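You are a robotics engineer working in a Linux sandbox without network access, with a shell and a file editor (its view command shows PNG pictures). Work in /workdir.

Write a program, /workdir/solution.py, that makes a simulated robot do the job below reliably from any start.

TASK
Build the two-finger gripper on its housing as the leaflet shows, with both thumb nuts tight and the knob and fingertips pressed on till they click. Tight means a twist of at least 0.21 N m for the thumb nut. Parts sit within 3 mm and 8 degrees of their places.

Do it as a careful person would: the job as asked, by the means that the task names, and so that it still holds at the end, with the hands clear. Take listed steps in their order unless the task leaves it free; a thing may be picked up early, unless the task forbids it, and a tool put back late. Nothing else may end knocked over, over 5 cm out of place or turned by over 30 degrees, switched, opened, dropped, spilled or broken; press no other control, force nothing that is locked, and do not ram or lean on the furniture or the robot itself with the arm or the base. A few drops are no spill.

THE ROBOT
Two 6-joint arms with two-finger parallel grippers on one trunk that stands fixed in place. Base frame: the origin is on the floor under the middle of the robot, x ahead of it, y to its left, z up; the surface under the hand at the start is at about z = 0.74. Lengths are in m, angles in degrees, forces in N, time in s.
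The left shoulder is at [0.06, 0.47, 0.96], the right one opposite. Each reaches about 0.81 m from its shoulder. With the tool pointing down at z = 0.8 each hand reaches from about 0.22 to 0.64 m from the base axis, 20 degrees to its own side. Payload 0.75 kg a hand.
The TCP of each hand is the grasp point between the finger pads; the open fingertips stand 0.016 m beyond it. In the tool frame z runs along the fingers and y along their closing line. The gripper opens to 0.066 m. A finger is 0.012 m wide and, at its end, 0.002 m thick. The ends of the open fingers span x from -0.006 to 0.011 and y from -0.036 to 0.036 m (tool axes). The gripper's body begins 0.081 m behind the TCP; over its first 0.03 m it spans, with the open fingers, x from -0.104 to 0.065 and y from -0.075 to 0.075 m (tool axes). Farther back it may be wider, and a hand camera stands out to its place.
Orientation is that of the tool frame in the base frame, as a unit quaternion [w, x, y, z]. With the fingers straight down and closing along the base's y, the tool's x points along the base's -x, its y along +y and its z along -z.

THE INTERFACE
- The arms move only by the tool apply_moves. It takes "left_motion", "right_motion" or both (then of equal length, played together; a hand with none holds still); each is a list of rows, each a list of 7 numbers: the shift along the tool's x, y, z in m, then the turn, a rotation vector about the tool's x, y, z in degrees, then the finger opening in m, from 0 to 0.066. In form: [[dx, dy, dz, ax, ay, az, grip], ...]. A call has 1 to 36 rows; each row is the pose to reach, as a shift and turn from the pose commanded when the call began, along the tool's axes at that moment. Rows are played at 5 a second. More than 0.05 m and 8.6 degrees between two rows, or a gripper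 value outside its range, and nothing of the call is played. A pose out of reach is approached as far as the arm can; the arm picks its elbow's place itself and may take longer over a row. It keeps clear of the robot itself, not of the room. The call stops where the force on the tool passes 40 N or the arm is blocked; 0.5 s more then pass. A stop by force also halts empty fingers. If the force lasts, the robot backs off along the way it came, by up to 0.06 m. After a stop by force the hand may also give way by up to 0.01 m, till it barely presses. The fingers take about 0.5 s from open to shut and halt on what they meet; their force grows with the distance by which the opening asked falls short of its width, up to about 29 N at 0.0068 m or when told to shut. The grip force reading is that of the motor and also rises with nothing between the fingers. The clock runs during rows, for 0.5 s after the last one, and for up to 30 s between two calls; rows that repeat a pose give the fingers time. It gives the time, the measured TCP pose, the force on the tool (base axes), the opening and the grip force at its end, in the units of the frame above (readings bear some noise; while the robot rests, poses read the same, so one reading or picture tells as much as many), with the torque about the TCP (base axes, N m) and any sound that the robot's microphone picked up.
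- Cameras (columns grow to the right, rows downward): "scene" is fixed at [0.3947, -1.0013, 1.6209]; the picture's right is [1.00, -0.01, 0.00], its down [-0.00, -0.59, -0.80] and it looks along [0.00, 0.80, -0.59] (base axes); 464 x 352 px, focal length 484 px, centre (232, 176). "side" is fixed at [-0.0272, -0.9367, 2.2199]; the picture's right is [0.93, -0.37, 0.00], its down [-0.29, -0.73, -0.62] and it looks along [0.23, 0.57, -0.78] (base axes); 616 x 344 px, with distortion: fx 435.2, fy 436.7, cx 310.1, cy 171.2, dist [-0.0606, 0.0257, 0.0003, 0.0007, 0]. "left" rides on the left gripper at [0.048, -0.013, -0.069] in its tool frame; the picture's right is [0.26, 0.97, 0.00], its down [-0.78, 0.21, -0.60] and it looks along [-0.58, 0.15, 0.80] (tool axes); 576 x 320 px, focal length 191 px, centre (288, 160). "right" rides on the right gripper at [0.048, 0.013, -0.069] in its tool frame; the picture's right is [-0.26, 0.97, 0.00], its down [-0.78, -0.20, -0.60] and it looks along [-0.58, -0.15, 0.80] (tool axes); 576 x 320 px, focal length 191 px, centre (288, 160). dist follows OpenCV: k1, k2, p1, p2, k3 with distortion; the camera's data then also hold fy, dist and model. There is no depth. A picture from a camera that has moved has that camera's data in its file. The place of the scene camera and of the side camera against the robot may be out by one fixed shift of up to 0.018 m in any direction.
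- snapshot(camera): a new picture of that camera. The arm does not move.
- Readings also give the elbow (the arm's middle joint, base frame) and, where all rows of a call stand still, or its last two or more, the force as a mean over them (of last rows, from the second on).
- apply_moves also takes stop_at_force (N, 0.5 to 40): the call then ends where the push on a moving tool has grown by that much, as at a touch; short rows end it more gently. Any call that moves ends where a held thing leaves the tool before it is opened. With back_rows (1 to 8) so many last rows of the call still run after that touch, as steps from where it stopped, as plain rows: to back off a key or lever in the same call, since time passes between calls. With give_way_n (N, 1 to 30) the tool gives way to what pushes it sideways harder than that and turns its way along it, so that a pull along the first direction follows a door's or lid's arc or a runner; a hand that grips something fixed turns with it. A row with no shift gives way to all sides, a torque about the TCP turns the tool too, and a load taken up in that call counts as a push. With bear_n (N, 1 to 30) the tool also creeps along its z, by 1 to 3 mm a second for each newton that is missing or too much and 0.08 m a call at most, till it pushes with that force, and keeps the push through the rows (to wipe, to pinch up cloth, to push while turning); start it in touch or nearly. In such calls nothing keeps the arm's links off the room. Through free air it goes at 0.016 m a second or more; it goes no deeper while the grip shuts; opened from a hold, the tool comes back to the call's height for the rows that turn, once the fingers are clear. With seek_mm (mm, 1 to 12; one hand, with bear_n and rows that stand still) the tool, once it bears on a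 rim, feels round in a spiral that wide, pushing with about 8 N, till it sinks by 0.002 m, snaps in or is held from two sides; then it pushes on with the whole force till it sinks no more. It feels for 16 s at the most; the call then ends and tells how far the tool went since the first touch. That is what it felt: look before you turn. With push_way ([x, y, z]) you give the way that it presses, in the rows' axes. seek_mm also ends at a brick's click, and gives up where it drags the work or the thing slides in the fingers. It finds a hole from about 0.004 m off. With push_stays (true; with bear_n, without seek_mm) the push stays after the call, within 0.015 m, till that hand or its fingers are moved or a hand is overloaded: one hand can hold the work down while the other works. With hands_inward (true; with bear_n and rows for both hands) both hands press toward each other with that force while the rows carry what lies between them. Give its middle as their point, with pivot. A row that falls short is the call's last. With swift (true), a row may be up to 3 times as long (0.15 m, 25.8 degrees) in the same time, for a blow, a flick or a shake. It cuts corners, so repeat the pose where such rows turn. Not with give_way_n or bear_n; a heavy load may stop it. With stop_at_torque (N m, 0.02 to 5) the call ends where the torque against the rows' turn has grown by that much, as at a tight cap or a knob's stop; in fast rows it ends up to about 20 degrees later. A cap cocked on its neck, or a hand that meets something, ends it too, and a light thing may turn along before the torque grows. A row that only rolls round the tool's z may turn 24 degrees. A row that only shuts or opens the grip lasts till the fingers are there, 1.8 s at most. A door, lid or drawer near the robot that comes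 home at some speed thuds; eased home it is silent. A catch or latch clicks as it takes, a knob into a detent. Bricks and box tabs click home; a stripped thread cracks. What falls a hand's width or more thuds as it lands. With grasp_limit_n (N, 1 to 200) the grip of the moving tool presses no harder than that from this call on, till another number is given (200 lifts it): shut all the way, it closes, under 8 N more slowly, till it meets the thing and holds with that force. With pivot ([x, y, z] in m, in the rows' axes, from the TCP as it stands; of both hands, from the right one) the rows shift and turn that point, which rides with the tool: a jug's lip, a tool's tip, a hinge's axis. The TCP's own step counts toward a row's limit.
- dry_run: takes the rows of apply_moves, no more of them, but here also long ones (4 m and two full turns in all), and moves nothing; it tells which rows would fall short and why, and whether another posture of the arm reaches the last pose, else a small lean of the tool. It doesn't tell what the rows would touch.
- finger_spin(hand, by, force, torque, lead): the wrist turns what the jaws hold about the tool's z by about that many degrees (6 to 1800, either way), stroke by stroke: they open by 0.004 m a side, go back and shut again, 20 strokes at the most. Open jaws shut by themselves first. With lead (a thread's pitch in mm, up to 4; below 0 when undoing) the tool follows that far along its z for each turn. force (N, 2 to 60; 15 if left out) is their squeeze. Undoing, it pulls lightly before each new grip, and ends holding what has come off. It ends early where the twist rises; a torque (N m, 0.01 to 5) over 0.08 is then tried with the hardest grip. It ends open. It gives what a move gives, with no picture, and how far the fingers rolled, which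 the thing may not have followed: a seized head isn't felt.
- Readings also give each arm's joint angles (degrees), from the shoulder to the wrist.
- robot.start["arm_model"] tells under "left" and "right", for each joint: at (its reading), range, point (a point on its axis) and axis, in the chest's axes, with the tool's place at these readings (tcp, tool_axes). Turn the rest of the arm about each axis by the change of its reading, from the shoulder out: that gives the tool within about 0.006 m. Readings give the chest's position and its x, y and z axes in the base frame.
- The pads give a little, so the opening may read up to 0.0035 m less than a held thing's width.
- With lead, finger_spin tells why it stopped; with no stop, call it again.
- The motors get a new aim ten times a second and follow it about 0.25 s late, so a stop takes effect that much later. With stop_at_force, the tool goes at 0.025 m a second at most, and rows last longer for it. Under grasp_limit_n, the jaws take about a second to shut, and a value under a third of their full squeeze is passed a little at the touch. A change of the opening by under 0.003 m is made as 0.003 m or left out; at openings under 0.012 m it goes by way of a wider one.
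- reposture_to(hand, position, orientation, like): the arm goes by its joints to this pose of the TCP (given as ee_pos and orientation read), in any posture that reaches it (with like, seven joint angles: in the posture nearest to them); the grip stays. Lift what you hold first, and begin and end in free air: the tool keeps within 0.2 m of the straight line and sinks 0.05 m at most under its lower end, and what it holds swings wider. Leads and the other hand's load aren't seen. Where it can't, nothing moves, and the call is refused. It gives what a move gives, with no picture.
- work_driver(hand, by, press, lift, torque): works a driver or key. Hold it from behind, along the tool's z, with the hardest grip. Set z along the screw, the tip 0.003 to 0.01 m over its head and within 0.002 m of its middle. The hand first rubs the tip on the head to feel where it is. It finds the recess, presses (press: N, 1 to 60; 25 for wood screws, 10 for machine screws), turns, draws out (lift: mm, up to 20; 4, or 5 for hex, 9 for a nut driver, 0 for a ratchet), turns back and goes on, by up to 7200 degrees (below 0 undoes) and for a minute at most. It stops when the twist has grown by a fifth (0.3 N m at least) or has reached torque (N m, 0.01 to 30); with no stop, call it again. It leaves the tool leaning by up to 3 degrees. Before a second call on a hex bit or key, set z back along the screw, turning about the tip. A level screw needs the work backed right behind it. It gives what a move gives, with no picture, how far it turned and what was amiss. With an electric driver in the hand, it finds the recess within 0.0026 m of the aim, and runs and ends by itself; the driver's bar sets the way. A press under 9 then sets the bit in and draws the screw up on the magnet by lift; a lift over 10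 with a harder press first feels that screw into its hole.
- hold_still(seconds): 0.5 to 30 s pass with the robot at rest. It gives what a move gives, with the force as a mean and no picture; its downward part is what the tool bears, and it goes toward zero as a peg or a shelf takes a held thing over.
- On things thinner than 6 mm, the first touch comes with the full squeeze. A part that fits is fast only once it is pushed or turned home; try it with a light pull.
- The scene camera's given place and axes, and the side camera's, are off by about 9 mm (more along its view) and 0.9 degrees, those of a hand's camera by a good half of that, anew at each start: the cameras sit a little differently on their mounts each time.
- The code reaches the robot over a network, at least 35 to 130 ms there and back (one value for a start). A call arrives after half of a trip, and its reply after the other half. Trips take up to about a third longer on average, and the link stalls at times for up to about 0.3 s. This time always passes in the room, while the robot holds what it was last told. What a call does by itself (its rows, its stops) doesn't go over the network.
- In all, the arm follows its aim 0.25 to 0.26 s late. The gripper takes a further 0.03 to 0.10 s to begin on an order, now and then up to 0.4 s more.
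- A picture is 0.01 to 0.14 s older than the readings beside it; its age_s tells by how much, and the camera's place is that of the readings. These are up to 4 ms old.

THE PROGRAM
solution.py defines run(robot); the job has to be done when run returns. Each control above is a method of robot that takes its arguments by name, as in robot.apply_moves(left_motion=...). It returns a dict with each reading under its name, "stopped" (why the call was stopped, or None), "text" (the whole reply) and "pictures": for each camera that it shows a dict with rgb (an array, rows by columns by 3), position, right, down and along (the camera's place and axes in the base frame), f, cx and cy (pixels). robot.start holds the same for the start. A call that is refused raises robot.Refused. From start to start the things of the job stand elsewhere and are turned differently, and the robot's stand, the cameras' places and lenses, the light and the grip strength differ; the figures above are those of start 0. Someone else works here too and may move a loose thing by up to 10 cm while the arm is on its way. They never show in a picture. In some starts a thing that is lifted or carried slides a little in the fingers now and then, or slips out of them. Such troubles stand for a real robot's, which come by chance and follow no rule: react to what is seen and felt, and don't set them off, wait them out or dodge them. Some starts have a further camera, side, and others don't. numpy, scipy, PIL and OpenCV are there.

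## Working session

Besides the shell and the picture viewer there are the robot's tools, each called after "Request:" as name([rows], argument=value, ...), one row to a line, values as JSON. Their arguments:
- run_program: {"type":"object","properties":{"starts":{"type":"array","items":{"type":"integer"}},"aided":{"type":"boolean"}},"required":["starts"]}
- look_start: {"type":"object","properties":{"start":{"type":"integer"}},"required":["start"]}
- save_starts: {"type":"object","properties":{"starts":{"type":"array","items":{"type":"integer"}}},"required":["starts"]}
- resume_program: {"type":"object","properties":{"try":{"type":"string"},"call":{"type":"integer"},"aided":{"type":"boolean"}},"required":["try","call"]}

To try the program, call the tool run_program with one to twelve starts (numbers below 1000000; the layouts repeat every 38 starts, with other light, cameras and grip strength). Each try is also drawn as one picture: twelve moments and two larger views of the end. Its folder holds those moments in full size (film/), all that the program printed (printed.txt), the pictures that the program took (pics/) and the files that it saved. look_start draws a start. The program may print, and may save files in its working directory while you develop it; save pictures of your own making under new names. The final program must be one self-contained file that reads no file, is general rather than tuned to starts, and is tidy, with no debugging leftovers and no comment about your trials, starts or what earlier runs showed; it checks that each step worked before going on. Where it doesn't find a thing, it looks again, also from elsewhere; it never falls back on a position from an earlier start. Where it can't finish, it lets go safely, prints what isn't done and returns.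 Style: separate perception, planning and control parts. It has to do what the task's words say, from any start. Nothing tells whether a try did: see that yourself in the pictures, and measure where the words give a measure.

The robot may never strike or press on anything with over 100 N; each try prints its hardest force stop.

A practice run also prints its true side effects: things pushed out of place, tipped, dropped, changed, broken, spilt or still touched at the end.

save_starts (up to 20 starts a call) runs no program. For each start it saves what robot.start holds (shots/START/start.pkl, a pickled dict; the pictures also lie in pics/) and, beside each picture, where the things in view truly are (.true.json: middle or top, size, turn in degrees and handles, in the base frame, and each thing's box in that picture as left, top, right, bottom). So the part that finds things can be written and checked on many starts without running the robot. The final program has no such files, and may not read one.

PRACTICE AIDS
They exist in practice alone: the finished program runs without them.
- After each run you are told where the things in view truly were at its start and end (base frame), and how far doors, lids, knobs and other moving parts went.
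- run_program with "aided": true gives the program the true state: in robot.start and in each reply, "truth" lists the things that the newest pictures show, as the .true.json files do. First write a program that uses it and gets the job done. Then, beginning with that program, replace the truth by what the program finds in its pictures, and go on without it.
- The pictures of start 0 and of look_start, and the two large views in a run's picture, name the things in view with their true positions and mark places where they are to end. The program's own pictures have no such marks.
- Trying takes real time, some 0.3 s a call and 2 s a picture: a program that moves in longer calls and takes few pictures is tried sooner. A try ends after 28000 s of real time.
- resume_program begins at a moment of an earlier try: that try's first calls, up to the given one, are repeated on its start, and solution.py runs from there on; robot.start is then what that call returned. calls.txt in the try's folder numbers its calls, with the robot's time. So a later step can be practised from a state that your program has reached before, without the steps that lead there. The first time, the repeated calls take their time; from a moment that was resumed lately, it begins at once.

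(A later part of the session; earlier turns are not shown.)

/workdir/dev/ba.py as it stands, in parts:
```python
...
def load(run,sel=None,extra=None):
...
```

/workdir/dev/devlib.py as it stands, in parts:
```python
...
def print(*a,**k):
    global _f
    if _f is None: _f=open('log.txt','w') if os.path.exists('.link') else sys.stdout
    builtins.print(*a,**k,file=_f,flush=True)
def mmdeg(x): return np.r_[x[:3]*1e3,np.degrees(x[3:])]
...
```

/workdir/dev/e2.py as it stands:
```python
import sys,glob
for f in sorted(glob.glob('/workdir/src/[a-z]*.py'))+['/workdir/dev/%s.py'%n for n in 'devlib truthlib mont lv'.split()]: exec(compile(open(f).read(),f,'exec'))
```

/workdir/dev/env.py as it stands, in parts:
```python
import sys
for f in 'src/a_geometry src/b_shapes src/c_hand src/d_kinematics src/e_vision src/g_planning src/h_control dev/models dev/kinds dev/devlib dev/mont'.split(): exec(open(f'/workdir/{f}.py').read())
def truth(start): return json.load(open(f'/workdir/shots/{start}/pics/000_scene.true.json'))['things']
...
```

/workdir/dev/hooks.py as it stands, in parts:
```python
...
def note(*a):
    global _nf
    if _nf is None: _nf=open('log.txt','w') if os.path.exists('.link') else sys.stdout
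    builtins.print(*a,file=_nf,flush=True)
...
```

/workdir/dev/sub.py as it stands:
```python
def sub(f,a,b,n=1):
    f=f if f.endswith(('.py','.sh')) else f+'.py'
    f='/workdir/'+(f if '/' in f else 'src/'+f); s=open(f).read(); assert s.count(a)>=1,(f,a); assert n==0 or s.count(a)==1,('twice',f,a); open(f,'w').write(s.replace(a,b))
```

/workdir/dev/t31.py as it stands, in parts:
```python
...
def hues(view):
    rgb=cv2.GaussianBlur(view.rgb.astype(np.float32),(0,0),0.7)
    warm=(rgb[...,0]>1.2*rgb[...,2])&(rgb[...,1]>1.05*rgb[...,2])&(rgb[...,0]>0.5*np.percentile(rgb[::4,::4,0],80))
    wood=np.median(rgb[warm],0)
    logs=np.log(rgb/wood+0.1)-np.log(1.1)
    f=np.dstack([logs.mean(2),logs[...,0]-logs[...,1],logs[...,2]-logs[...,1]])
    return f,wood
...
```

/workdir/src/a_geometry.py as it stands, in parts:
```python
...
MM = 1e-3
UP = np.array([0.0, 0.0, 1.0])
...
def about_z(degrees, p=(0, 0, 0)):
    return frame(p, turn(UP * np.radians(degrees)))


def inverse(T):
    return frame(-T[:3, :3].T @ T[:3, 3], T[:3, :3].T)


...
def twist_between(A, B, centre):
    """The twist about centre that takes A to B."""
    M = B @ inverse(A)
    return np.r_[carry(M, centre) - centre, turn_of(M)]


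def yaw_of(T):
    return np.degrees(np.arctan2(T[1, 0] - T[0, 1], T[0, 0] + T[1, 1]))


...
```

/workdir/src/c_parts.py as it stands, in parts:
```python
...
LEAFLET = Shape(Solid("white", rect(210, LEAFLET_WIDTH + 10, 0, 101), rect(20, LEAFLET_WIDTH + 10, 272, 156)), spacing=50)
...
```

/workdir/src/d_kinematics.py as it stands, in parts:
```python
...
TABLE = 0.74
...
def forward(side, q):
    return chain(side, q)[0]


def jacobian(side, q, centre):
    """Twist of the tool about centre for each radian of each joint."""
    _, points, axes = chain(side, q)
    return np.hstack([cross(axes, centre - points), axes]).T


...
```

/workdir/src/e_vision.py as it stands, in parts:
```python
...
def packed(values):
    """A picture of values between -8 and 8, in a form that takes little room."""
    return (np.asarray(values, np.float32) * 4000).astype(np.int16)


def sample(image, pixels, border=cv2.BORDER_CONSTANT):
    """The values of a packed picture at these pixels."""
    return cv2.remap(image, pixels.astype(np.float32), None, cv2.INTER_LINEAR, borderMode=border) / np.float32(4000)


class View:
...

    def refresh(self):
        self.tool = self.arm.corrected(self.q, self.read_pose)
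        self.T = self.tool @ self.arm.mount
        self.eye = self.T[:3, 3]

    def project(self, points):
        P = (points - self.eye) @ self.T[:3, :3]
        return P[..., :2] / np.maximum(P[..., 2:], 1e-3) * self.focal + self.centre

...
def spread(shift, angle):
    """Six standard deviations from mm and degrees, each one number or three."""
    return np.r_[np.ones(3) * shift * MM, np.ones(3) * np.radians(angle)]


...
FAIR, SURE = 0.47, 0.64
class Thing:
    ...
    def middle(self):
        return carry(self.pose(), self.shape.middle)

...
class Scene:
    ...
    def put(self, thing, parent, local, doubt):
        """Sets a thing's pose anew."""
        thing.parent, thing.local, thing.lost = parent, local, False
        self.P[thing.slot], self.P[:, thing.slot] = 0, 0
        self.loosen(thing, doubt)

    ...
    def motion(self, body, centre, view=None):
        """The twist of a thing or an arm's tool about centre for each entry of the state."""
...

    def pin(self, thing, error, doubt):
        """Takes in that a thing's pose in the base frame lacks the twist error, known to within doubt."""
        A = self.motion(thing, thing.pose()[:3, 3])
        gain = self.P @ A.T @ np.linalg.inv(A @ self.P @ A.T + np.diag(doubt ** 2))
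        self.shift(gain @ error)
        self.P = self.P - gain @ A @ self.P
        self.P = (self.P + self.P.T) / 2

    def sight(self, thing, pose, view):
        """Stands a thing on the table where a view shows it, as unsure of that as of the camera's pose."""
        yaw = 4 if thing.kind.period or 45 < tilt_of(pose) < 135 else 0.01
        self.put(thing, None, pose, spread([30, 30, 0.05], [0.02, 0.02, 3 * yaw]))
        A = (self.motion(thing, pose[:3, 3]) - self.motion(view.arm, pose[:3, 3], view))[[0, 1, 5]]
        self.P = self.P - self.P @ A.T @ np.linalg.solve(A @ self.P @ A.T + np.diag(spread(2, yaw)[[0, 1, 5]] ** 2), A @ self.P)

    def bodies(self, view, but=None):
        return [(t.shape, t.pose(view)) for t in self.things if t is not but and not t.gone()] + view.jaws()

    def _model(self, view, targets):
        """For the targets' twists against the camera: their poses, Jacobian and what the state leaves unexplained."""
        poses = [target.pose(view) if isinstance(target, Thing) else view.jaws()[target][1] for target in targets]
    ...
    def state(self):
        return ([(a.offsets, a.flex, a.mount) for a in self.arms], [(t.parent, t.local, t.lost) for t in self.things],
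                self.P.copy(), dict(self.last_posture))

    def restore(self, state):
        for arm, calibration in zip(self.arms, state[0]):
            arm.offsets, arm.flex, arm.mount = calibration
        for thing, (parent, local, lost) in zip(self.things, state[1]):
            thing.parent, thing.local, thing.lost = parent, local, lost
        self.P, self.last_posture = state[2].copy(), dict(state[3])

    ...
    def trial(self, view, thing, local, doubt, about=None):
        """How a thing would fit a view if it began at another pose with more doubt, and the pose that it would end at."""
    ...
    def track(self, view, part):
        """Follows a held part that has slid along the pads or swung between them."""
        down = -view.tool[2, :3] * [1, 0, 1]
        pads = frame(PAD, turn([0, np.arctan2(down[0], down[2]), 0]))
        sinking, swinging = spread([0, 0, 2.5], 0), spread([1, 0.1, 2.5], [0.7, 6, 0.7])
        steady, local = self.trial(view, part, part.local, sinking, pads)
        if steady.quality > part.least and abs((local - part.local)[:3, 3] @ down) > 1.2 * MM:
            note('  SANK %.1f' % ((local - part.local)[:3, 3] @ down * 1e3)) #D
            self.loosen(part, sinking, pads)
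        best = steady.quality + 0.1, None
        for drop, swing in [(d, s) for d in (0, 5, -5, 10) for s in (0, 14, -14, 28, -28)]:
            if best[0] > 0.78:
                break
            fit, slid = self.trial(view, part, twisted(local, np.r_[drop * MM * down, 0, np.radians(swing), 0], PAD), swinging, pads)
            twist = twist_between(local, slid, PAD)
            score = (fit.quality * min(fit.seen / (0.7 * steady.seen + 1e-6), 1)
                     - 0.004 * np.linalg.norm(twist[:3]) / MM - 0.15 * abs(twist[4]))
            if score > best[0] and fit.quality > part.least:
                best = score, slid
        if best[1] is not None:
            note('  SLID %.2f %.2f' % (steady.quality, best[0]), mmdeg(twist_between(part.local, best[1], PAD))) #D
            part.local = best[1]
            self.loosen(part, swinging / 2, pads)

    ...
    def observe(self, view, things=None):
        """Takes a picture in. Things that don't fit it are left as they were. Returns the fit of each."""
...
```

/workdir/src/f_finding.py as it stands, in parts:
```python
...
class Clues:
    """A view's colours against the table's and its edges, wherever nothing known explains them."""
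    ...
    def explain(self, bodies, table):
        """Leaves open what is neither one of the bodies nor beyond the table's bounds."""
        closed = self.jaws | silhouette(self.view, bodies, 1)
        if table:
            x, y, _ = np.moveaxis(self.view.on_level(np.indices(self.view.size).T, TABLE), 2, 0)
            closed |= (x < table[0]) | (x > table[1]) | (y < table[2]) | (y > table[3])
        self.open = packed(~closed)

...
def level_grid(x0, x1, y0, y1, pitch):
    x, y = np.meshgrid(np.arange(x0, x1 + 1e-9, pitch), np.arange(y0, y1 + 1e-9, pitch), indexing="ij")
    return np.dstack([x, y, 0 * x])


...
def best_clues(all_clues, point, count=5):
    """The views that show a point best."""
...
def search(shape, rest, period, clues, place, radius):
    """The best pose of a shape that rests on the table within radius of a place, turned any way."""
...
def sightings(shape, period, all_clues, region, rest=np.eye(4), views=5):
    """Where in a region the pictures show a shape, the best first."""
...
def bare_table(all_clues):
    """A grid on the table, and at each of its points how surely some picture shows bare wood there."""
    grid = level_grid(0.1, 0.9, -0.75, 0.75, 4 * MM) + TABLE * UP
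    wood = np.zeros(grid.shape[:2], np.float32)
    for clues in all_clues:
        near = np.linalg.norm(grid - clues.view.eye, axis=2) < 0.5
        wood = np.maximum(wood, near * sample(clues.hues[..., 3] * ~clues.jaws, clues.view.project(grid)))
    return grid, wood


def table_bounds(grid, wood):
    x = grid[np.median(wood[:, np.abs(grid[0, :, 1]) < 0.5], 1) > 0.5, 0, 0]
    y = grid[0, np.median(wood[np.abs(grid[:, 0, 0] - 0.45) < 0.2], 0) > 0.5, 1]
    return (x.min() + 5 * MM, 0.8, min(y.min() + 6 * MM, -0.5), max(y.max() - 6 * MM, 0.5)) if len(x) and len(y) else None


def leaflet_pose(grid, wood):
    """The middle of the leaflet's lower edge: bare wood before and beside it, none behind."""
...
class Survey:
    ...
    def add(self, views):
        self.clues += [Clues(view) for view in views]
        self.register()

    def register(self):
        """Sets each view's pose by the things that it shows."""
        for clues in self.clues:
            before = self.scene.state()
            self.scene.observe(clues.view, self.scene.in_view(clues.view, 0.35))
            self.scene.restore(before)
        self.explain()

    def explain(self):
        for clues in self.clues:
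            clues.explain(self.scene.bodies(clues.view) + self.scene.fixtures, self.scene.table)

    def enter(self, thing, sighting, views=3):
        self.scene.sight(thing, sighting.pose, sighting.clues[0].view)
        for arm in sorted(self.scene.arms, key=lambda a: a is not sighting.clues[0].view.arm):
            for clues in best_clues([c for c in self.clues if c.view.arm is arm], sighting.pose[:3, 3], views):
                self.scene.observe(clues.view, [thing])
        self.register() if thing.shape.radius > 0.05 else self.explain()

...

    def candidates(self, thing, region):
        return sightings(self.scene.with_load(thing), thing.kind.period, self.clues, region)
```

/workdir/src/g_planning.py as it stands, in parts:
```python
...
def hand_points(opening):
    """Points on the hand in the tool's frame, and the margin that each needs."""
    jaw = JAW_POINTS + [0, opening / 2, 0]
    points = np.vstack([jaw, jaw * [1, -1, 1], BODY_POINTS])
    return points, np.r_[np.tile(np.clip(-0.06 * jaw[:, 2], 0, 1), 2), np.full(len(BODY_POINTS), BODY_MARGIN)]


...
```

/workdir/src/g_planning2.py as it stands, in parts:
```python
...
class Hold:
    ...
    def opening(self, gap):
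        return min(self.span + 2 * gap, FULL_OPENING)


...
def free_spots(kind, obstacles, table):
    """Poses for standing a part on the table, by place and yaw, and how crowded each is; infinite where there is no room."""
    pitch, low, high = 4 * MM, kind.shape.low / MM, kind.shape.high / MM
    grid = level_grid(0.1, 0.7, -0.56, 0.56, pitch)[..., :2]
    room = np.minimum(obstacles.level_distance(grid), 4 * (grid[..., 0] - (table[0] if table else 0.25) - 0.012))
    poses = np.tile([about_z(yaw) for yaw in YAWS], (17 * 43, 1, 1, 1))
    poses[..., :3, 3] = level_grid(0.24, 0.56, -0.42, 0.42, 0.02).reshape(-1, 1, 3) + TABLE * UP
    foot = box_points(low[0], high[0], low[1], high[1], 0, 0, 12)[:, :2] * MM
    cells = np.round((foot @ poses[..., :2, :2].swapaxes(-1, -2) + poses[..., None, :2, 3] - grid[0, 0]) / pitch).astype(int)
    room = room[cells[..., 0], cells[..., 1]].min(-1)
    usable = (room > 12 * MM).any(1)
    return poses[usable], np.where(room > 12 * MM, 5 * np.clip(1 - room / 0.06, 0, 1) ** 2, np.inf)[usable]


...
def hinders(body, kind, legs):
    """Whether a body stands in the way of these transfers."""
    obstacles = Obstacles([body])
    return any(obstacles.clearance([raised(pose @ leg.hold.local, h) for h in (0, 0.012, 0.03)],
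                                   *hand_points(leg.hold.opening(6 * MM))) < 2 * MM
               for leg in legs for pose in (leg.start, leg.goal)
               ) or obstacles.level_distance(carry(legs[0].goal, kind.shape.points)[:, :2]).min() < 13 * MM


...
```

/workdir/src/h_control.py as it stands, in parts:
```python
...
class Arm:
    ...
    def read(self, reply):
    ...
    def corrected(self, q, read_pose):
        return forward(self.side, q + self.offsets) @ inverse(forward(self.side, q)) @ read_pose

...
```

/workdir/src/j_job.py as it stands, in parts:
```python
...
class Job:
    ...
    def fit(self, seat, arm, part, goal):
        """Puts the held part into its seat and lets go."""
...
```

Request:
run_program(starts=[0], aided=true)

```text
start 0: the program ran to its end; ended at 104 s after 92 calls; force stops 5, the hardest at 46 N; side effects: none; picture: runs/029_start0/film.png
truly, at the start (base frame, m): gripper housing middle [0.418, 0.128, 0.792], turned -162.0 degrees; motor middle [0.27, 0.315, 0.772], turned 71.0 degrees; driver board middle [0.555, 0.332, 0.756], turned -167.0 degrees; capacitor middle [0.235, 0.185, 0.756], turned 51.0 degrees; rack guide middle [0.314, 0.436, 0.755], turned -145.0 degrees; gripper cover middle [0.472, 0.342, 0.744], turned -115.0 degrees; pinion middle [0.43, -0.168, 0.76], turned -56.0 degrees; guide bush middle [0.463, -0.274, 0.748], turned 49.0 degrees; toothed rack middle [0.606, -0.286, 0.76], turned -117.0 degrees; thick washer middle [0.268, -0.019, 0.766], turned -94.0 degrees; gripper finger middle [0.205, 0.042, 0.772], turned -136.0 degrees; dowel pin middle [0.317, 0.257, 0.753], turned -46.0 degrees; toothed rack middle [0.292, -0.247, 0.76], turned 130.0 degrees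; thick washer middle [0.265, -0.065, 0.766], turned -94.0 degrees; gripper finger middle [0.492, 0.002, 0.772], turned 168.0 degrees; pinion knob middle [0.402, -0.073, 0.746], turned 102.0 degrees
truly, at the end (base frame, m): gripper housing middle [0.418, 0.128, 0.792], turned -162.0 degrees; motor middle [0.27, 0.315, 0.772], turned 71.0 degrees; driver board middle [0.555, 0.332, 0.756], turned -167.0 degrees; capacitor middle [0.235, 0.185, 0.756], turned 51.0 degrees; rack guide middle [0.314, 0.436, 0.755], turned -145.0 degrees; gripper cover middle [0.472, 0.342, 0.744], turned -115.0 degrees; pinion middle [0.43, -0.168, 0.76], turned -56.0 degrees; guide bush middle [0.463, -0.274, 0.748], turned 49.0 degrees; toothed rack middle [0.606, -0.286, 0.76], turned -117.0 degrees; toothed rack middle [0.292, -0.247, 0.76], turned 130.0 degrees; gripper finger middle [0.492, 0.002, 0.772], turned 168.0 degrees; pinion knob middle [0.402, -0.073, 0.746], turned 102.0 degrees; fingertip middle [0.524, -0.214, 0.751], turned 26.0 degrees; thumb nut middle [0.334, 0.014, 0.752], turned -59.0 degrees; fingertip middle [0.39, -0.264, 0.751], turned 37.0 degrees; leaflet middle [0.713, 0.09, 0.873], turned -81.0 degrees
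```

```bash
cd /workdir; cat > /tmp/st.py <<'E'
exec(open('/workdir/dev/e2.py').read())
D=pickle.load(open('/workdir/runs/029_start0/stiff.pkl','rb'))
for side,R in D:
    aim,q,W=R[:,:6],R[:,6:12],R[:,12:]
    tau=np.array([jacobian(side,a,forward(side,a)[:3,3]).T@w for a,w in zip(q,W)])
    print(side,q.mean(0))
    for a,b,w,t in list(zip(aim,q,W,tau))[5:]: print('   d',(b-a)[[1,2,4]],'tau',t[[1,2,4]],'F',w[[0,2,4]],'off',(forward(side,b)-forward(side,a))[[0,2],3]*1e3)
    for j in (1,2,4):
        d=np.radians(q[:,j]-aim[:,j]); A=np.c_[tau[:,j],np.ones(len(d))]; x,res=np.linalg.lstsq(A,d,rcond=None)[:2]
        print('  j',j,'k %.1f Nm/rad'%(1/x[0]),'zero at %.2f deg'%np.degrees(x[1]),'rms %.3f of %.3f'%(np.degrees(np.sqrt(res[0]/len(d))),np.degrees(d.std())))
E
python3 /tmp/st.py
```

```text
right [  1.49  25.79 118.47   0.11  35.44   1.38]
   d [ 0.05 -0.25  0.4 ] tau [-1.42 -1.23 -0.2 ] F [1.7  3.4  0.14] off [0.36 0.46]
   d [0.05 0.09 0.15] tau [-0.8  -0.44  0.1 ] F [0.4  2.5  0.18] off [-1.39 -0.59]
   d [0.19 0.23 0.37] tau [-0.21  0.85  0.66] F [-2.5   2.4   0.16] off [-3.67 -1.88]
   d [ 0.   -0.14  0.16] tau [-1.29 -1.36 -0.35] F [2.3  2.6  0.11] off [0.54 0.42]
   d [-0.05  0.77  0.25] tau [-0.05  2.96  1.71] F [-8.6   5.   -0.01] off [-6.67 -2.03]
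   d [-0.46  0.1   0.92] tau [-3.11  0.69  1.48] F [-5.7  12.8   0.33] off [-2.34  2.57]
   d [-0.9  -0.08  1.45] tau [-6.18  0.25  2.19] F [-8.4 23.3  0.5] off [-1.17  5.89]
   d [-1.42  0.37  1.69] tau [-6.51  2.71  3.73] F [-15.8   28.6    0.57] off [-3.6   7.82]
   d [0. 0. 0.] tau [-0.8   0.14  0.27] F [-1.6   3.   -0.04] off [0. 0.]
   d [0. 0. 0.] tau [-1.55 -0.19  0.32] F [-1.6   5.2   0.01] off [0. 0.]
   d [0. 0. 0.] tau [-2.45 -0.29  0.49] F [-2.6   8.2  -0.01] off [0. 0.]
   d [-0.5   0.02  0.48] tau [-1.44  1.5   1.39] F [-6.   7.9  0.2] off [0.   3.09]
   d [-0.2  -0.59  0.66] tau [-4.45 -1.33  0.73] F [-1.7  14.4   0.42] off [3.01 2.98]
   d [-0.03 -0.98  0.53] tau [-4.3  -3.   -0.37] F [ 3.1  10.9   0.27] off [5.91 3.09]
   d [-0.03 -1.04 -0.08] tau [-3.57 -5.03 -1.81] F [9.7  4.8  0.15] off [8.52 3.27]
   d [-0.86 -0.27 -0.1 ] tau [-3.75 -2.28 -0.14] F [ 1.7  10.1   0.25] off [5.61 6.18]
   d [-0.63 -0.75 -0.12] tau [-5.87 -4.78 -1.01] F [ 5.9  13.6   0.25] off [8.61 6.18]
   d [-0.3   0.51 -0.44] tau [0.54 1.75 0.74] F [-4.5   0.6  -0.16] off [-1.41  0.33]
   d [-0.64  0.66 -0.45] tau [0.41 2.03 0.93] F [-5.5   1.5  -0.17] off [-1.27  2.07]
   d [ 0.48 -0.06 -0.48] tau [-0.09 -0.81 -0.52] F [ 2.   -1.2  -0.12] off [ 0.43 -2.84]
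   d [ 1.29 -0.03 -0.56] tau [ 1.09 -1.03 -1.01] F [ 4.2  -5.9  -0.17] off [-2.32 -7.97]
  j 1 k 345.9 Nm/rad zero at 0.20 deg rms 0.367 of 0.503
  j 2 k 271.8 Nm/rad zero at -0.02 deg rms 0.191 of 0.444
  j 4 k 191.1 Nm/rad zero at 0.20 deg rms 0.430 of 0.544
right [ 1.11 43.01 83.49 -0.02 53.09  1.13]
   d [0.37 0.02 0.28] tau [-0.91 -0.09  0.37] F [-1.    2.6   0.16] off [-2.36 -3.32]
   d [ 0.2   0.1  -0.16] tau [-1.74 -1.43 -0.32] F [2.3  2.9  0.14] off [-0.79 -2.17]
   d [0.44 0.68 0.06] tau [0.66 2.65 1.58] F [-8.6   1.9  -0.14] off [-6.16 -6.66]
   d [ 0.49 -0.09  0.23] tau [-1.18 -1.34 -0.44] F [3.   1.5  0.16] off [-1.96 -3.83]
   d [0.12 0.02 0.23] tau [-2.87 -1.29  0.22] F [0.   6.3  0.22] off [-1.34 -1.13]
   d [-0.27  0.6   0.41] tau [-1.94  2.32  2.32] F [-11.7    8.8   -0.02] off [-4.38 -0.22]
   d [-0.59  0.5   0.82] tau [-4.18  1.82  2.86] F [-13.5   14.5    0.17] off [-4.03  2.9 ]
   d [-0.91  0.45  1.16] tau [-5.56  1.97  3.53] F [-16.2  18.7   0.3] off [-3.67  5.9 ]
   d [-1.28  0.51  1.45] tau [-6.87  1.2   3.6 ] F [-15.3   21.5    0.55] off [-3.69  8.87]
   d [-1.63  0.66  1.76] tau [-8.13  2.52  4.91] F [-22.4   26.8    0.44] off [-4.46 11.25]
   d [-1.97  0.66  2.16] tau [-8.81  3.16  5.69] F [-25.7   29.8    0.56] off [-4.58 14.17]
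   d [0. 0. 0.] tau [-3.36 -1.45  0.22] F [-0.5   7.3   0.12] off [0. 0.]
   d [-1.98 -0.07  2.4 ] tau [-10.79   0.1    4.37] F [-17.6   31.1    0.91] off [-0.48 17.17]
   d [-1.87 -0.33  1.98] tau [-10.66  -0.51   3.81] F [-15.3   29.8    0.87] off [ 2.31 17.29]
   d [-1.84 -0.45  1.41] tau [-10.23  -1.99   2.44] F [-9.7  26.2   0.67] off [ 5.03 17.48]
   d [-2.66  0.54  1.23] tau [-7.67  3.39  5.13] F [-24.9   26.6    0.32] off [ 2.13 20.48]
   d [-2.2  -0.41  1.72] tau [-11.49  -1.65   3.16] F [-12.9   30.3    0.77] off [ 5.12 20.39]
   d [-2.17  0.96  0.73] tau [-5.5   4.12  4.91] F [-23.8   21.6    0.26] off [-0.9  14.59]
   d [-2.25  1.19  1.18] tau [-5.62  5.31  5.89] F [-28.2   23.8    0.32] off [-3.67 14.37]
   d [-1.18  0.14  1.21] tau [-7.26  0.1   2.91] F [-12.1   20.9    0.54] off [-0.78  9.48]
   d [-0.6   0.12  0.66] tau [-3.63  1.72  2.53] F [-12.3  12.7   0.1] off [-0.86  4.66]
  j 1 k 245.9 Nm/rad zero at 0.23 deg rms 0.471 of 1.013
  j 2 k 298.9 Nm/rad zero at 0.15 deg rms 0.200 of 0.432
  j 4 k 182.5 Nm/rad zero at 0.06 deg rms 0.442 of 0.751
right [ 1.11 49.3  74.67 -0.96 30.78  1.7 ]
   d [0.23 0.05 0.28] tau [-0.93 -0.9  -0.29] F [1.9  1.2  0.15] off [-1.96 -3.15]
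   d [0.34 0.43 0.52] tau [-0.17  1.35  0.93] F [-6.    2.3   0.03] off [-5.42 -6.94]
   d [0.38 0.44 0.76] tau [0.35 2.06 1.35] F [-7.5   2.2   0.16] off [-6.4  -7.69]
   d [0.33 0.29 0.44] tau [-0.97  0.24  0.46] F [-3.    2.9   0.16] off [-4.31 -5.82]
   d [0.1  0.55 0.62] tau [-0.6   2.67  1.85] F [-12.6    5.3    0.01] off [-5.62 -5.21]
   d [-0.12  0.53  0.84] tau [-2.44  2.57  2.21] F [-16.4    9.7    0.05] off [-5.45 -3.16]
   d [-0.45 -0.14  0.73] tau [-8.73 -3.14  0.11] F [-6.3  17.4   0.45] off [0.18 4.48]
   d [-0.8   0.44  1.07] tau [-6.36  1.06  2.19] F [-18.8   17.4    0.27] off [-3.15  4.21]
   d [-1.09  0.51  1.41] tau [-7.15  2.63  3.38] F [-27.2  21.6   0.3] off [-3.55  6.44]
   d [0. 0. 0.] tau [-1.82  0.85  0.89] F [-8.    5.6  -0.07] off [0. 0.]
   d [-0.35  0.02  0.35] tau [-1.61  0.24  0.62] F [-4.4   4.5   0.21] off [0.04 3.09]
   d [ 0.12 -0.76  0.16] tau [-4.45 -3.9  -1.45] F [6.4  5.5  0.17] off [3.7  2.89]
   d [ 0.28 -0.97 -0.26] tau [-3.37 -5.3  -2.6 ] F [14.6   0.8   0.08] off [5.81 3.1 ]
   d [ 0.3  -1.03 -0.22] tau [-4.22 -5.68 -2.65] F [14.    2.4   0.07] off [6.   3.11]
   d [-0.57  0.09 -0.45] tau [-1.6  -1.2  -0.56] F [ 0.9   2.   -0.22] off [2.91 6.1 ]
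   d [-0.15 -0.66 -0.4 ] tau [-4.99 -5.22 -2.19] F [10.4   5.    0.12] off [5.91 6.01]
   d [-0.41  0.73 -0.35] tau [1.19 2.6  1.32] F [-8.3   0.6  -0.13] off [-1.92  0.62]
   d [-0.91  0.7  -0.3 ] tau [0.7  2.6  1.41] F [-9.6   1.7  -0.17] off [-0.1  6. ]
   d [ 0.18 -0.34 -0.15] tau [-0.74 -1.26 -0.73] F [ 3.3  -0.1  -0.14] off [1.91 0.29]
   d [ 0.73 -0.3  -0.07] tau [ 0.24 -1.19 -0.91] F [ 5.2  -2.4  -0.16] off [-0.48 -5.82]
  j 1 k 683.5 Nm/rad zero at 0.15 deg rms 0.400 of 0.455
  j 2 k 309.6 Nm/rad zero at 0.12 deg rms 0.146 of 0.506
  j 4 k 249.5 Nm/rad zero at 0.21 deg rms 0.343 of 0.486
```

```bash
cd /workdir; cp -r src /tmp/src_027; cat dev/sub.py; cat > /tmp/ed1.py <<'E'
exec(open('dev/sub.py').read())
# vision
sub('e_vision','''        self.put(thing, None, pose, spread([30, 30, 0.05], [0.02, 0.02, 3 * yaw]))
        A = (self.motion(thing, pose[:3, 3]) - self.motion(view.arm, pose[:3, 3], view))[[0, 1, 5]]
        self.P = self.P - self.P @ A.T @ np.linalg.solve(A @ self.P @ A.T + np.diag(spread(2, yaw)[[0, 1, 5]] ** 2), A @ self.P)
''','''        self.put(thing, None, pose, spread([30, 30, 0.05], [0.02, 0.02, 3 * yaw]))
        self.align(thing, pose, view, spread(2, yaw))

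    def align(self, thing, pose, view, doubt):
        """Takes in that a view shows a thing at that place on the table, and turned that way."""
        centre, level = thing.pose()[:3, 3], [0, 1, 5]
        A = self.motion(thing, centre) - self.motion(view.arm, centre, view)
        self._correct(A[level], twist_between(thing.pose(), pose, centre)[level], doubt[level])
''')
sub('e_vision','''    def pin(self, thing, error, doubt):
        """Takes in that a thing's pose in the base frame lacks the twist error, known to within doubt."""
        A = self.motion(thing, thing.pose()[:3, 3])
        gain''','''    def _correct(self, A, error, doubt):
        gain''')
sub('e_vision','''        steady, local = self.trial(view, part, part.local, sinking, pads)
        if steady.quality''','''        steady, local = self.trial(view, part, part.local, sinking, pads)
        if steady.seen < 10:
            return
        if steady.quality''')
sub('e_vision','min(fit.seen / (0.7 * steady.seen + 1e-6), 1)','min(fit.seen / (0.7 * steady.seen), 1)')
# finding
sub('f_finding','''    """A grid on the table, and at each of its points how surely some picture shows bare wood there."""
    grid = level_grid(0.1, 0.9, -0.75, 0.75, 4 * MM) + TABLE * UP
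    wood = np.zeros(grid.shape[:2], np.float32)
    for clues in all_clues:
        near = np.linalg.norm(grid - clues.view.eye, axis=2) < 0.5
        wood = np.maximum(wood, near * sample(clues.hues[..., 3] * ~clues.jaws, clues.view.project(grid)))
    return grid, wood


def table_bounds(grid, wood):
    x = grid[np.median(wood[:, np.abs(grid[0, :, 1]) < 0.5], 1) > 0.5, 0, 0]
    y = grid[0, np.median(wood[np.abs(grid[:, 0, 0] - 0.45) < 0.2], 0) > 0.5, 1]
    return (x.min() + 5 * MM, 0.8, min(y.min() + 6 * MM, -0.5), max(y.max() - 6 * MM, 0.5)) if len(x) and len(y) else None
''','''    """A grid on the table, and how surely the pictures show bare wood at its points: at best, and on average."""
    grid = level_grid(0.1, 0.9, -0.75, 0.75, 4 * MM) + TABLE * UP
    wood, shown = [], []
    for clues in all_clues:
        near, pixels = np.linalg.norm(grid - clues.view.eye, axis=2) < 0.5, clues.view.project(grid)
        wood.append(near * sample(clues.hues[..., 3] * ~clues.jaws, pixels))
        shown.append(near * sample(packed(~clues.jaws), pixels))
    return grid, np.max(wood, 0), np.sum(wood, 0) / (np.sum(shown, 0) + 0.01)


def table_bounds(grid, wood):
    """The table's edges, as met on the way out from its middle. An edge in the platform's shadow is taken to lie under it."""
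    x, y = grid[:, 0, 0], grid[0, :, 1]
    near = x[(np.median(wood[:, np.abs(y) < 0.45], 1) < 0.6) & (x < 0.32)].max(initial=0) + 8 * MM
    off = np.median(wood[np.abs(x - 0.45) < 0.15], 0) < 0.4
    return (near if near > 0.2 else 0.175, 0.8,
            y[off & (y < -0.55)].max(initial=-0.75) + 0.01, y[off & (y > 0.55)].min(initial=0.75) - 0.01)
''')
s=open('src/f_finding.py').read(); a=s.index('    def enter(self'); b=s.index('    def candidates(')
s=s[:a]+'''    def enter(self, thing, sighting, arms=None, views=3):
        """Enters a thing where it was sighted, unless its edges fail to fit the pictures closely. Tells whether it did."""
        scene, first = self.scene, sighting.clues[0].view
        looks = [clues.view for arm in arms or sorted(scene.arms, key=lambda a: a is not first.arm)
                 for clues in best_clues([c for c in self.clues if c.view.arm is arm], sighting.pose[:3, 3], views)]
        before, poses = scene.state(), [view.tool for view in looks]
        scene.sight(thing, sighting.pose, first)
        fits = [scene.observe(view, [thing])[thing] for view in looks]
        quality = sum(fit.quality * fit.seen ** 2 for fit in fits) / (sum(fit.seen ** 2 for fit in fits) + 20)
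        note('  enter', thing.kind.name, '%.2f' % quality, *['%.2f/%d' % (f.quality, f.seen) for f in fits]) if quality < 0.55 else 0 #D
        self.quality = quality #D
        if quality < FAIR - 0.07:
            scene.restore(before)
            for view, tool in zip(looks, poses):
                view.refresh(tool)
        self.register() if thing.shape.radius > 0.05 else self.explain()
        return not thing.lost

    def locate(self, housing):
        """Finds the housing, by the arm that sees it best."""
        found = sightings(housing.shape, 360, self.clues, (0.25, 0.62, -0.35, 0.35), views=1)
        return any(self.enter(housing, s, [s.clues[0].view.arm], 6) for s in found if s.likely)

    def calibrate(self, housing, views):
        """Learns an arm's errors from its pictures of the housing."""
        for view in views:
            before, pose = self.scene.state(), housing.pose()
            if self.scene.observe(view, [housing])[housing].quality < SURE:
                self.scene.restore(before)
                view.refresh()
                seen = search(housing.shape, np.eye(4), 360, [Clues(view)], pose[:3, 3], 45 * MM)
                if seen.likely:
                    self.scene.align(housing, seen.pose @ about_z(180 * round(yaw_of(inverse(pose) @ seen.pose) / 180)), view, spread(4, 2))
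                note('  aligned', seen.likely, mmdeg(twist_between(pose, seen.pose, pose[:3, 3]))) #D
                self.scene.observe(view, [housing])
        self.add(views)

    def lay_out(self, housing):
        """Finds which way round the housing stands, the table's bounds and the leaflet."""
        housing.lost, place = True, housing.pose()[:3, 3]
        self.explain()
        again = search(housing.shape, np.eye(4), 360, best_clues(self.clues, place), place, 5 * MM)
        if abs(yaw_of(inverse(again.pose) @ housing.local)) > 90:
            housing.local = housing.local @ about_z(180)
        housing.lost = False
        grid, best, mean = bare_table(self.clues)
        self.scene.table = table_bounds(grid, mean)
        self.scene.fixtures[1:] = [(LEAFLET, leaflet_pose(grid, best))]
        self.explain()

'''+s[b:]
open('src/f_finding.py','w').write(s)
sub('e_vision','''    def refresh(self):
        self.tool = self.arm.corrected(self.q, self.read_pose)
''','''    def refresh(self, tool=None):
        self.tool = self.arm.corrected(self.q, self.read_pose) if tool is None else tool
''')
sub('g_planning2','(table[0] if table else 0.25) - 0.012','max(table[0] if table else 0.27, 0.2) - 0.012')
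sub('g_planning2','*hand_points(leg.hold.opening(6 * MM))) < 2 * MM','*hand_points(leg.hold.opening(6 * MM))) < 0.7 * MM')
E
python3 /tmp/ed1.py; grep -n "\.pin(" src/*.py
```

```text
def sub(f,a,b,n=1):
    f=f if f.endswith(('.py','.sh')) else f+'.py'
    f='/workdir/'+(f if '/' in f else 'src/'+f); s=open(f).read(); assert s.count(a)>=1,(f,a); assert n==0 or s.count(a)==1,('twice',f,a); open(f,'w').write(s.replace(a,b))
```

```bash
cd /workdir; for r in runs/026_start? runs/027_start*; do awk -v r=$r '/^INSTALL/{k=$2" "$3$4$5" "} /^INSTALL (knob)/{p=1;next} /^(INSTALL|CHECK)/{p=0} p&&/lower/{print substr(r,6), k, $0}' $r/log.txt; done | cut -c1-260; echo; for r in runs/027_start*; do awk -v r=$r '/^INSTALL/{k=$3$4$5" "} /^INSTALL (fingertip)/{p=1;next} /^(INSTALL|CHECK)/{p=0} p&&/lower/{print substr(r,6), k, $0}' $r/log.txt; done | cut -c1-250
```

```text
026_start0 knob leftlean22    lower 6.7/-0(-0.0,0.3)2 5.2/1(0.1,0.1)4 3.1/1(-0.2,0.2)2 .. 0.2/6(1.9,-1.4)12 0.1/8(2.2,-1.4)14 0.3/11(2.9,-1.8)16 0.2/13(3.0,-1.9)17 0.1/16(3.5,-2.2)21 -0.8/17(3.9,-2.1)24heard: snap
026_start3 knob rightlean22    lower 10.6/2(0.2,0.6)2 4.3/-1(-0.4,-0.3)-0 2.0/0(-0.4,-0.1)-1 .. 1.1/9(2.0,1.9)15 1.0/12(2.3,2.2)15 1.0/14(2.2,2.3)13 0.9/17(2.5,2.5)18 0.9/19(2.5,2.9)20 0.8/22(2.6,3.0)19
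026_start4 knob rightlean0    lower 7.1/-0(-0.2,-0.5)3 5.9/1(0.2,0.1)9 5.3/3(0.5,0.5)12 5.1/6(0.8,0.9)11 1.1/4(0.7,1.2)9 0.5/6(1.0,1.4)13 0.4/8(1.1,1.4)14 -0.2/10(1.5,1.9)19heard: snap
027_start10 knob leftlean29    lower 5.9/-1(0.2,0.1)3 2.0/-1(-0.3,0.3)1 1.5/2(0.7,-0.3)4 .. 1.4/7(2.0,-1.7)11 1.4/9(1.9,-1.7)12 1.4/12(2.2,-1.9)14 1.3/14(2.6,-2.1)16 0.9/16(3.0,-2.6)20 -0.1/18(3.0,-2.5)21heard: snap
027_start11 knob rightlean43    lower 6.9/-1(0.7,-0.1)1 6.6/2(0.8,0.2)4 6.5/5(1.0,0.4)5 .. 4.4/12(2.3,2.2)9 1.5/12(2.1,2.1)9 1.3/14(2.3,2.3)11 1.3/17(2.7,2.8)13 1.0/19(3.1,3.0)16 0.8/21(3.4,3.4)17
027_start11 knob rightlean43    lower 9.5/1(1.2,-0.6)3 5.2/-1(0.2,-0.0)2 2.8/0(-0.3,0.2)2 .. 2.5/12(1.7,-2.4)12 2.3/15(2.1,-2.9)14 2.3/17(2.6,-3.5)14 1.9/19(3.3,-3.8)15 1.8/22(3.4,-3.8)14 1.6/24(4.1,-4.4)14
027_start11 knob rightlean43    lower 8.0/0(-0.2,0.1)0 5.6/0(-0.5,0.1)1 1.6/-1(0.3,-0.9)2 1.3/2(1.5,-2.2)12 1.2/5(0.8,-1.5)12 1.4/7(0.6,-1.3)4 1.3/10(0.6,-1.3)7 1.5/12(2.3,-2.9)13 1.3/15(2.5,-3.2)16heard: snap
027_start13 knob leftlean0    lower 5.9/-1(0.9,0.1)5 3.6/0(0.3,0.2)1 0.8/-0(-0.1,-0.2)6 0.7/2(0.3,-0.6)10 0.6/5(0.7,-1.1)14 -0.6/6(1.3,-1.3)16heard: snap
027_start14 knob rightlean22    lower 5.9/-1(-0.2,-0.3)2 5.1/2(0.3,0.6)3 3.6/3(0.6,0.6)0 .. 1.3/8(0.7,0.9)8 1.2/10(0.9,1.3)8 1.5/13(1.6,2.0)12 1.0/15(2.1,3.3)18 1.0/18(2.1,3.2)16 -0.2/19(2.1,3.1)19heard: snap
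027_start15 knob rightlean15    lower 8.4/1(-0.3,0.8)-0 6.7/1(0.5,0.7)7 6.6/4(0.7,1.3)10 .. 0.8/11(1.5,2.4)13 0.5/13(1.7,2.6)16 0.5/15(1.8,2.7)16 0.2/17(1.8,2.9)17 -0.3/19(2.1,3.2)17 -1.6/21(2.5,4.1)18heard: snap
027_start16 knob rightlean22    lower 6.4/-0(1.1,1.0)-1 6.3/2(1.2,1.3)-0 7.0/6(2.1,3.0)3 .. 3.2/12(4.4,4.0)12 1.8/13(4.7,4.4)12 1.5/15(5.0,4.6)15 1.6/18(5.2,4.9)16 1.5/20(5.3,4.9)13 1.5/23(5.5,5.1)12
027_start6 knob leftlean8    lower 8.3/0(-0.1,-0.7)2 6.3/1(-0.2,-0.1)1 5.1/2(0.2,-0.2)3 .. 0.3/3(0.0,0.2)2 0.3/5(0.6,-0.6)11 0.1/7(1.0,-1.0)15 0.1/10(1.7,-1.4)16 -0.1/12(2.1,-1.7)17 -0.9/14(2.3,-1.8)16heard: snap
027_start8 knob rightlean29    lower 5.3/-2(-0.1,0.0)0 2.3/-1(-0.5,0.0)-1 1.2/1(-0.2,0.3)5 .. 0.8/9(1.3,2.0)13 0.9/11(1.4,2.3)13 0.9/14(1.8,2.8)16 1.0/16(2.5,3.3)16 1.0/19(2.7,3.4)16 1.0/21(3.0,3.7)17
027_start8 knob rightlean29    lower 8.0/-1(-0.2,0.5)3 3.6/-2(-1.1,-0.1)5 3.2/2(0.7,-1.4)12 3.1/4(0.5,-1.1)10 3.1/7(0.6,-1.0)11 2.2/9(1.3,-1.8)16heard: snap
027_start9 knob leftlean8    lower 7.4/-0(0.1,-0.3)2 3.9/-1(-0.8,0.0)2 1.2/-0(-0.5,0.3)1 1.3/3(0.2,-0.6)7 1.2/5(0.2,-0.5)9 1.2/7(0.7,-1.3)15 1.0/10(0.8,-1.4)16 0.9/12(1.3,-1.9)18 -0.1/14(1.6,-1.9)18heard: snap

027_start10 leftlean22    lower 12.7/-2(-0.1,0.5)-1 11.5/1(-0.1,0.2)2 7.6/-0(-0.1,-0.1)3 4.7/-0(0.5,-0.2)2 1.4/-1(0.2,-1.0)8 1.3/2(0.2,-0.9)9 1.0/5(1.6,-2.2)13 0.1/6(1.1,-1.9)16heard: snap
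027_start10 leftlean15    lower 13.1/-0(0.3,-0.8)1 11.9/1(-0.5,-0.5)8 10.4/2(-0.4,0.1)2 .. 2.3/4(1.2,-0.9)12 2.3/7(1.9,-1.4)14 2.2/9(1.8,-1.5)15 2.2/12(1.7,-1.5)13 2.3/14(2.3,-1.8)13 1.3/16(2.5,-1.5)18heard: snap
027_start11 rightlean29    lower 11.9/-0(0.3,1.1)7 11.7/2(0.7,1.1)6 4.6/-2(-1.2,-1.4)2 .. 2.1/10(2.2,2.7)13 2.1/13(2.1,2.6)11 2.1/15(2.1,3.1)11 1.8/17(2.7,3.8)14 1.5/19(3.1,4.0)14 1.3/22(2.8,3.8)12
027_start11 rightlean29    lower 16.6/1(1.1,0.3)0 12.0/-1(0.6,0.9)2 7.9/-2(0.4,1.0)-2 .. 4.7/4(2.3,-1.0)8 4.5/7(2.6,-1.1)7 4.4/9(2.6,-1.0)9 4.2/11(4.1,-2.1)13 4.0/14(4.5,-2.2)13 3.1/15(4.6,-2.3)14heard: snap
027_start11 leftlean22    lower 12.4/0(-0.1,-0.9)1 12.5/3(1.1,-1.0)2 6.5/-1(0.2,0.1)1 .. 1.8/3(1.5,-2.8)13 2.4/6(1.6,-1.4)7 1.8/8(1.9,-2.9)8 1.9/10(1.7,-3.2)12 1.6/13(2.5,-3.7)12 0.6/14(2.8,-3.8)16heard: snap
027_start13 leftlean0    lower 14.2/0(-0.4,-0.9)-0 8.9/-3(-0.5,1.3)1 7.1/1(0.7,-0.6)0 3.5/-0(0.1,0.1)2 1.9/1(0.3,0.6)3 1.5/3(1.1,-0.0)11 1.3/5(1.8,-0.5)16 0.8/7(1.9,-0.1)15heard: snap
027_start13 leftlean0    lower 12.2/-1(-0.4,0.3)-0 9.0/-1(-1.4,-0.2)2 5.5/-1(-0.8,0.4)-1 3.3/0(0.9,-1.0)3 2.1/2(0.6,-0.7)5 1.9/4(1.0,-1.1)9 1.2/6(1.8,-2.4)15 0.1/7(1.3,-2.5)18heard: snap
027_start14 rightlean22    lower 13.3/0(1.4,1.7)0 13.1/2(1.4,0.7)1 12.5/4(0.8,3.7)6 .. 2.3/12(1.9,3.2)10 2.3/14(2.1,4.0)10 1.7/16(2.2,5.0)14 1.7/18(2.3,5.3)18 1.5/21(2.2,5.4)15 1.4/23(2.6,5.6)18
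027_start14 rightlean36    lower 9.4/-5(-0.7,-0.7)2 4.4/-2(-0.2,-0.6)2 2.7/1(-0.1,0.5)6 .. 2.2/8(1.0,2.2)13 2.2/10(1.1,2.5)14 2.2/13(1.2,2.7)11 2.1/15(1.7,3.1)13 2.0/18(2.4,3.4)14 0.9/19(2.0,3.5)18heard: snap
027_start15 leftlean8    lower 12.6/0(0.7,-1.1)6 12.4/3(0.8,-1.3)11 12.3/5(0.8,-1.4)14 .. 12.3/10(1.4,-2.3)17 11.9/12(1.5,-3.1)19 12.1/15(1.8,-3.3)18 11.9/17(2.4,-4.1)22 11.7/19(2.4,-4.4)22 11.6/22(2.4,-4.7)25
027_start15 leftlean8    lower 13.4/0(0.6,-0.5)1 12.4/2(-0.1,-1.1)2 10.9/3(-0.2,-1.0)1 5.8/0(-0.7,0.1)2 4.1/1(0.0,-0.5)5 3.1/2(1.0,-0.7)14 3.1/5(0.5,-1.0)14 3.3/8(0.5,-1.0)11 2.7/9(1.6,-2.2)16heard: snap
027_start15 rightlean22    lower 14.0/1(0.5,-0.1)1 14.6/4(1.5,0.5)3 9.2/1(0.2,0.3)3 .. 2.5/7(0.7,2.0)10 2.3/9(1.3,2.7)14 2.2/11(1.9,3.2)13 2.0/14(1.9,3.5)15 2.2/16(2.2,4.0)17 1.1/18(1.6,4.4)18heard: snap
027_start8 leftlean15    lower 13.4/0(0.2,-1.4)1 9.6/-1(0.0,-0.3)0 6.7/-0(0.1,-0.2)1 3.7/-0(0.3,-0.4)3 2.6/1(0.8,-1.2)6 2.1/3(0.6,-3.3)12 1.9/6(1.1,-3.1)13 2.0/8(1.6,-3.3)14 0.9/10(1.7,-3.1)17heard: snap
027_start8 leftlean8    lower 13.2/-1(1.0,0.1)1 11.6/1(0.8,-0.6)1 9.3/1(1.5,-0.2)2 .. 0.7/11(3.1,-1.6)18 0.6/13(3.1,-1.5)16 0.6/16(3.0,-1.5)17 0.6/18(3.2,-1.9)19 0.6/21(3.9,-2.2)22 0.4/23(4.1,-2.8)22
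027_start9 rightlean29    lower 12.7/-2(-0.1,0.1)2 10.7/0(-0.9,-0.3)1 6.3/-1(1.4,0.6)2 2.4/-1(-0.0,1.6)10 2.7/3(-0.2,1.5)2 2.5/5(0.0,2.1)7 2.5/8(0.6,2.4)9 1.0/9(0.4,3.3)15heard: snap
027_start9 leftlean8    lower 13.7/-1(-0.0,0.1)0 11.7/1(0.1,0.2)2 11.1/2(0.6,-0.5)2 4.9/-1(-1.3,0.2)2 2.3/-0(-0.0,-0.0)3 1.4/2(0.3,-0.9)7 1.0/4(1.0,-1.8)11 1.0/6(0.8,-1.7)13 0.2/8(1.2,-2.0)15heard: snap
```

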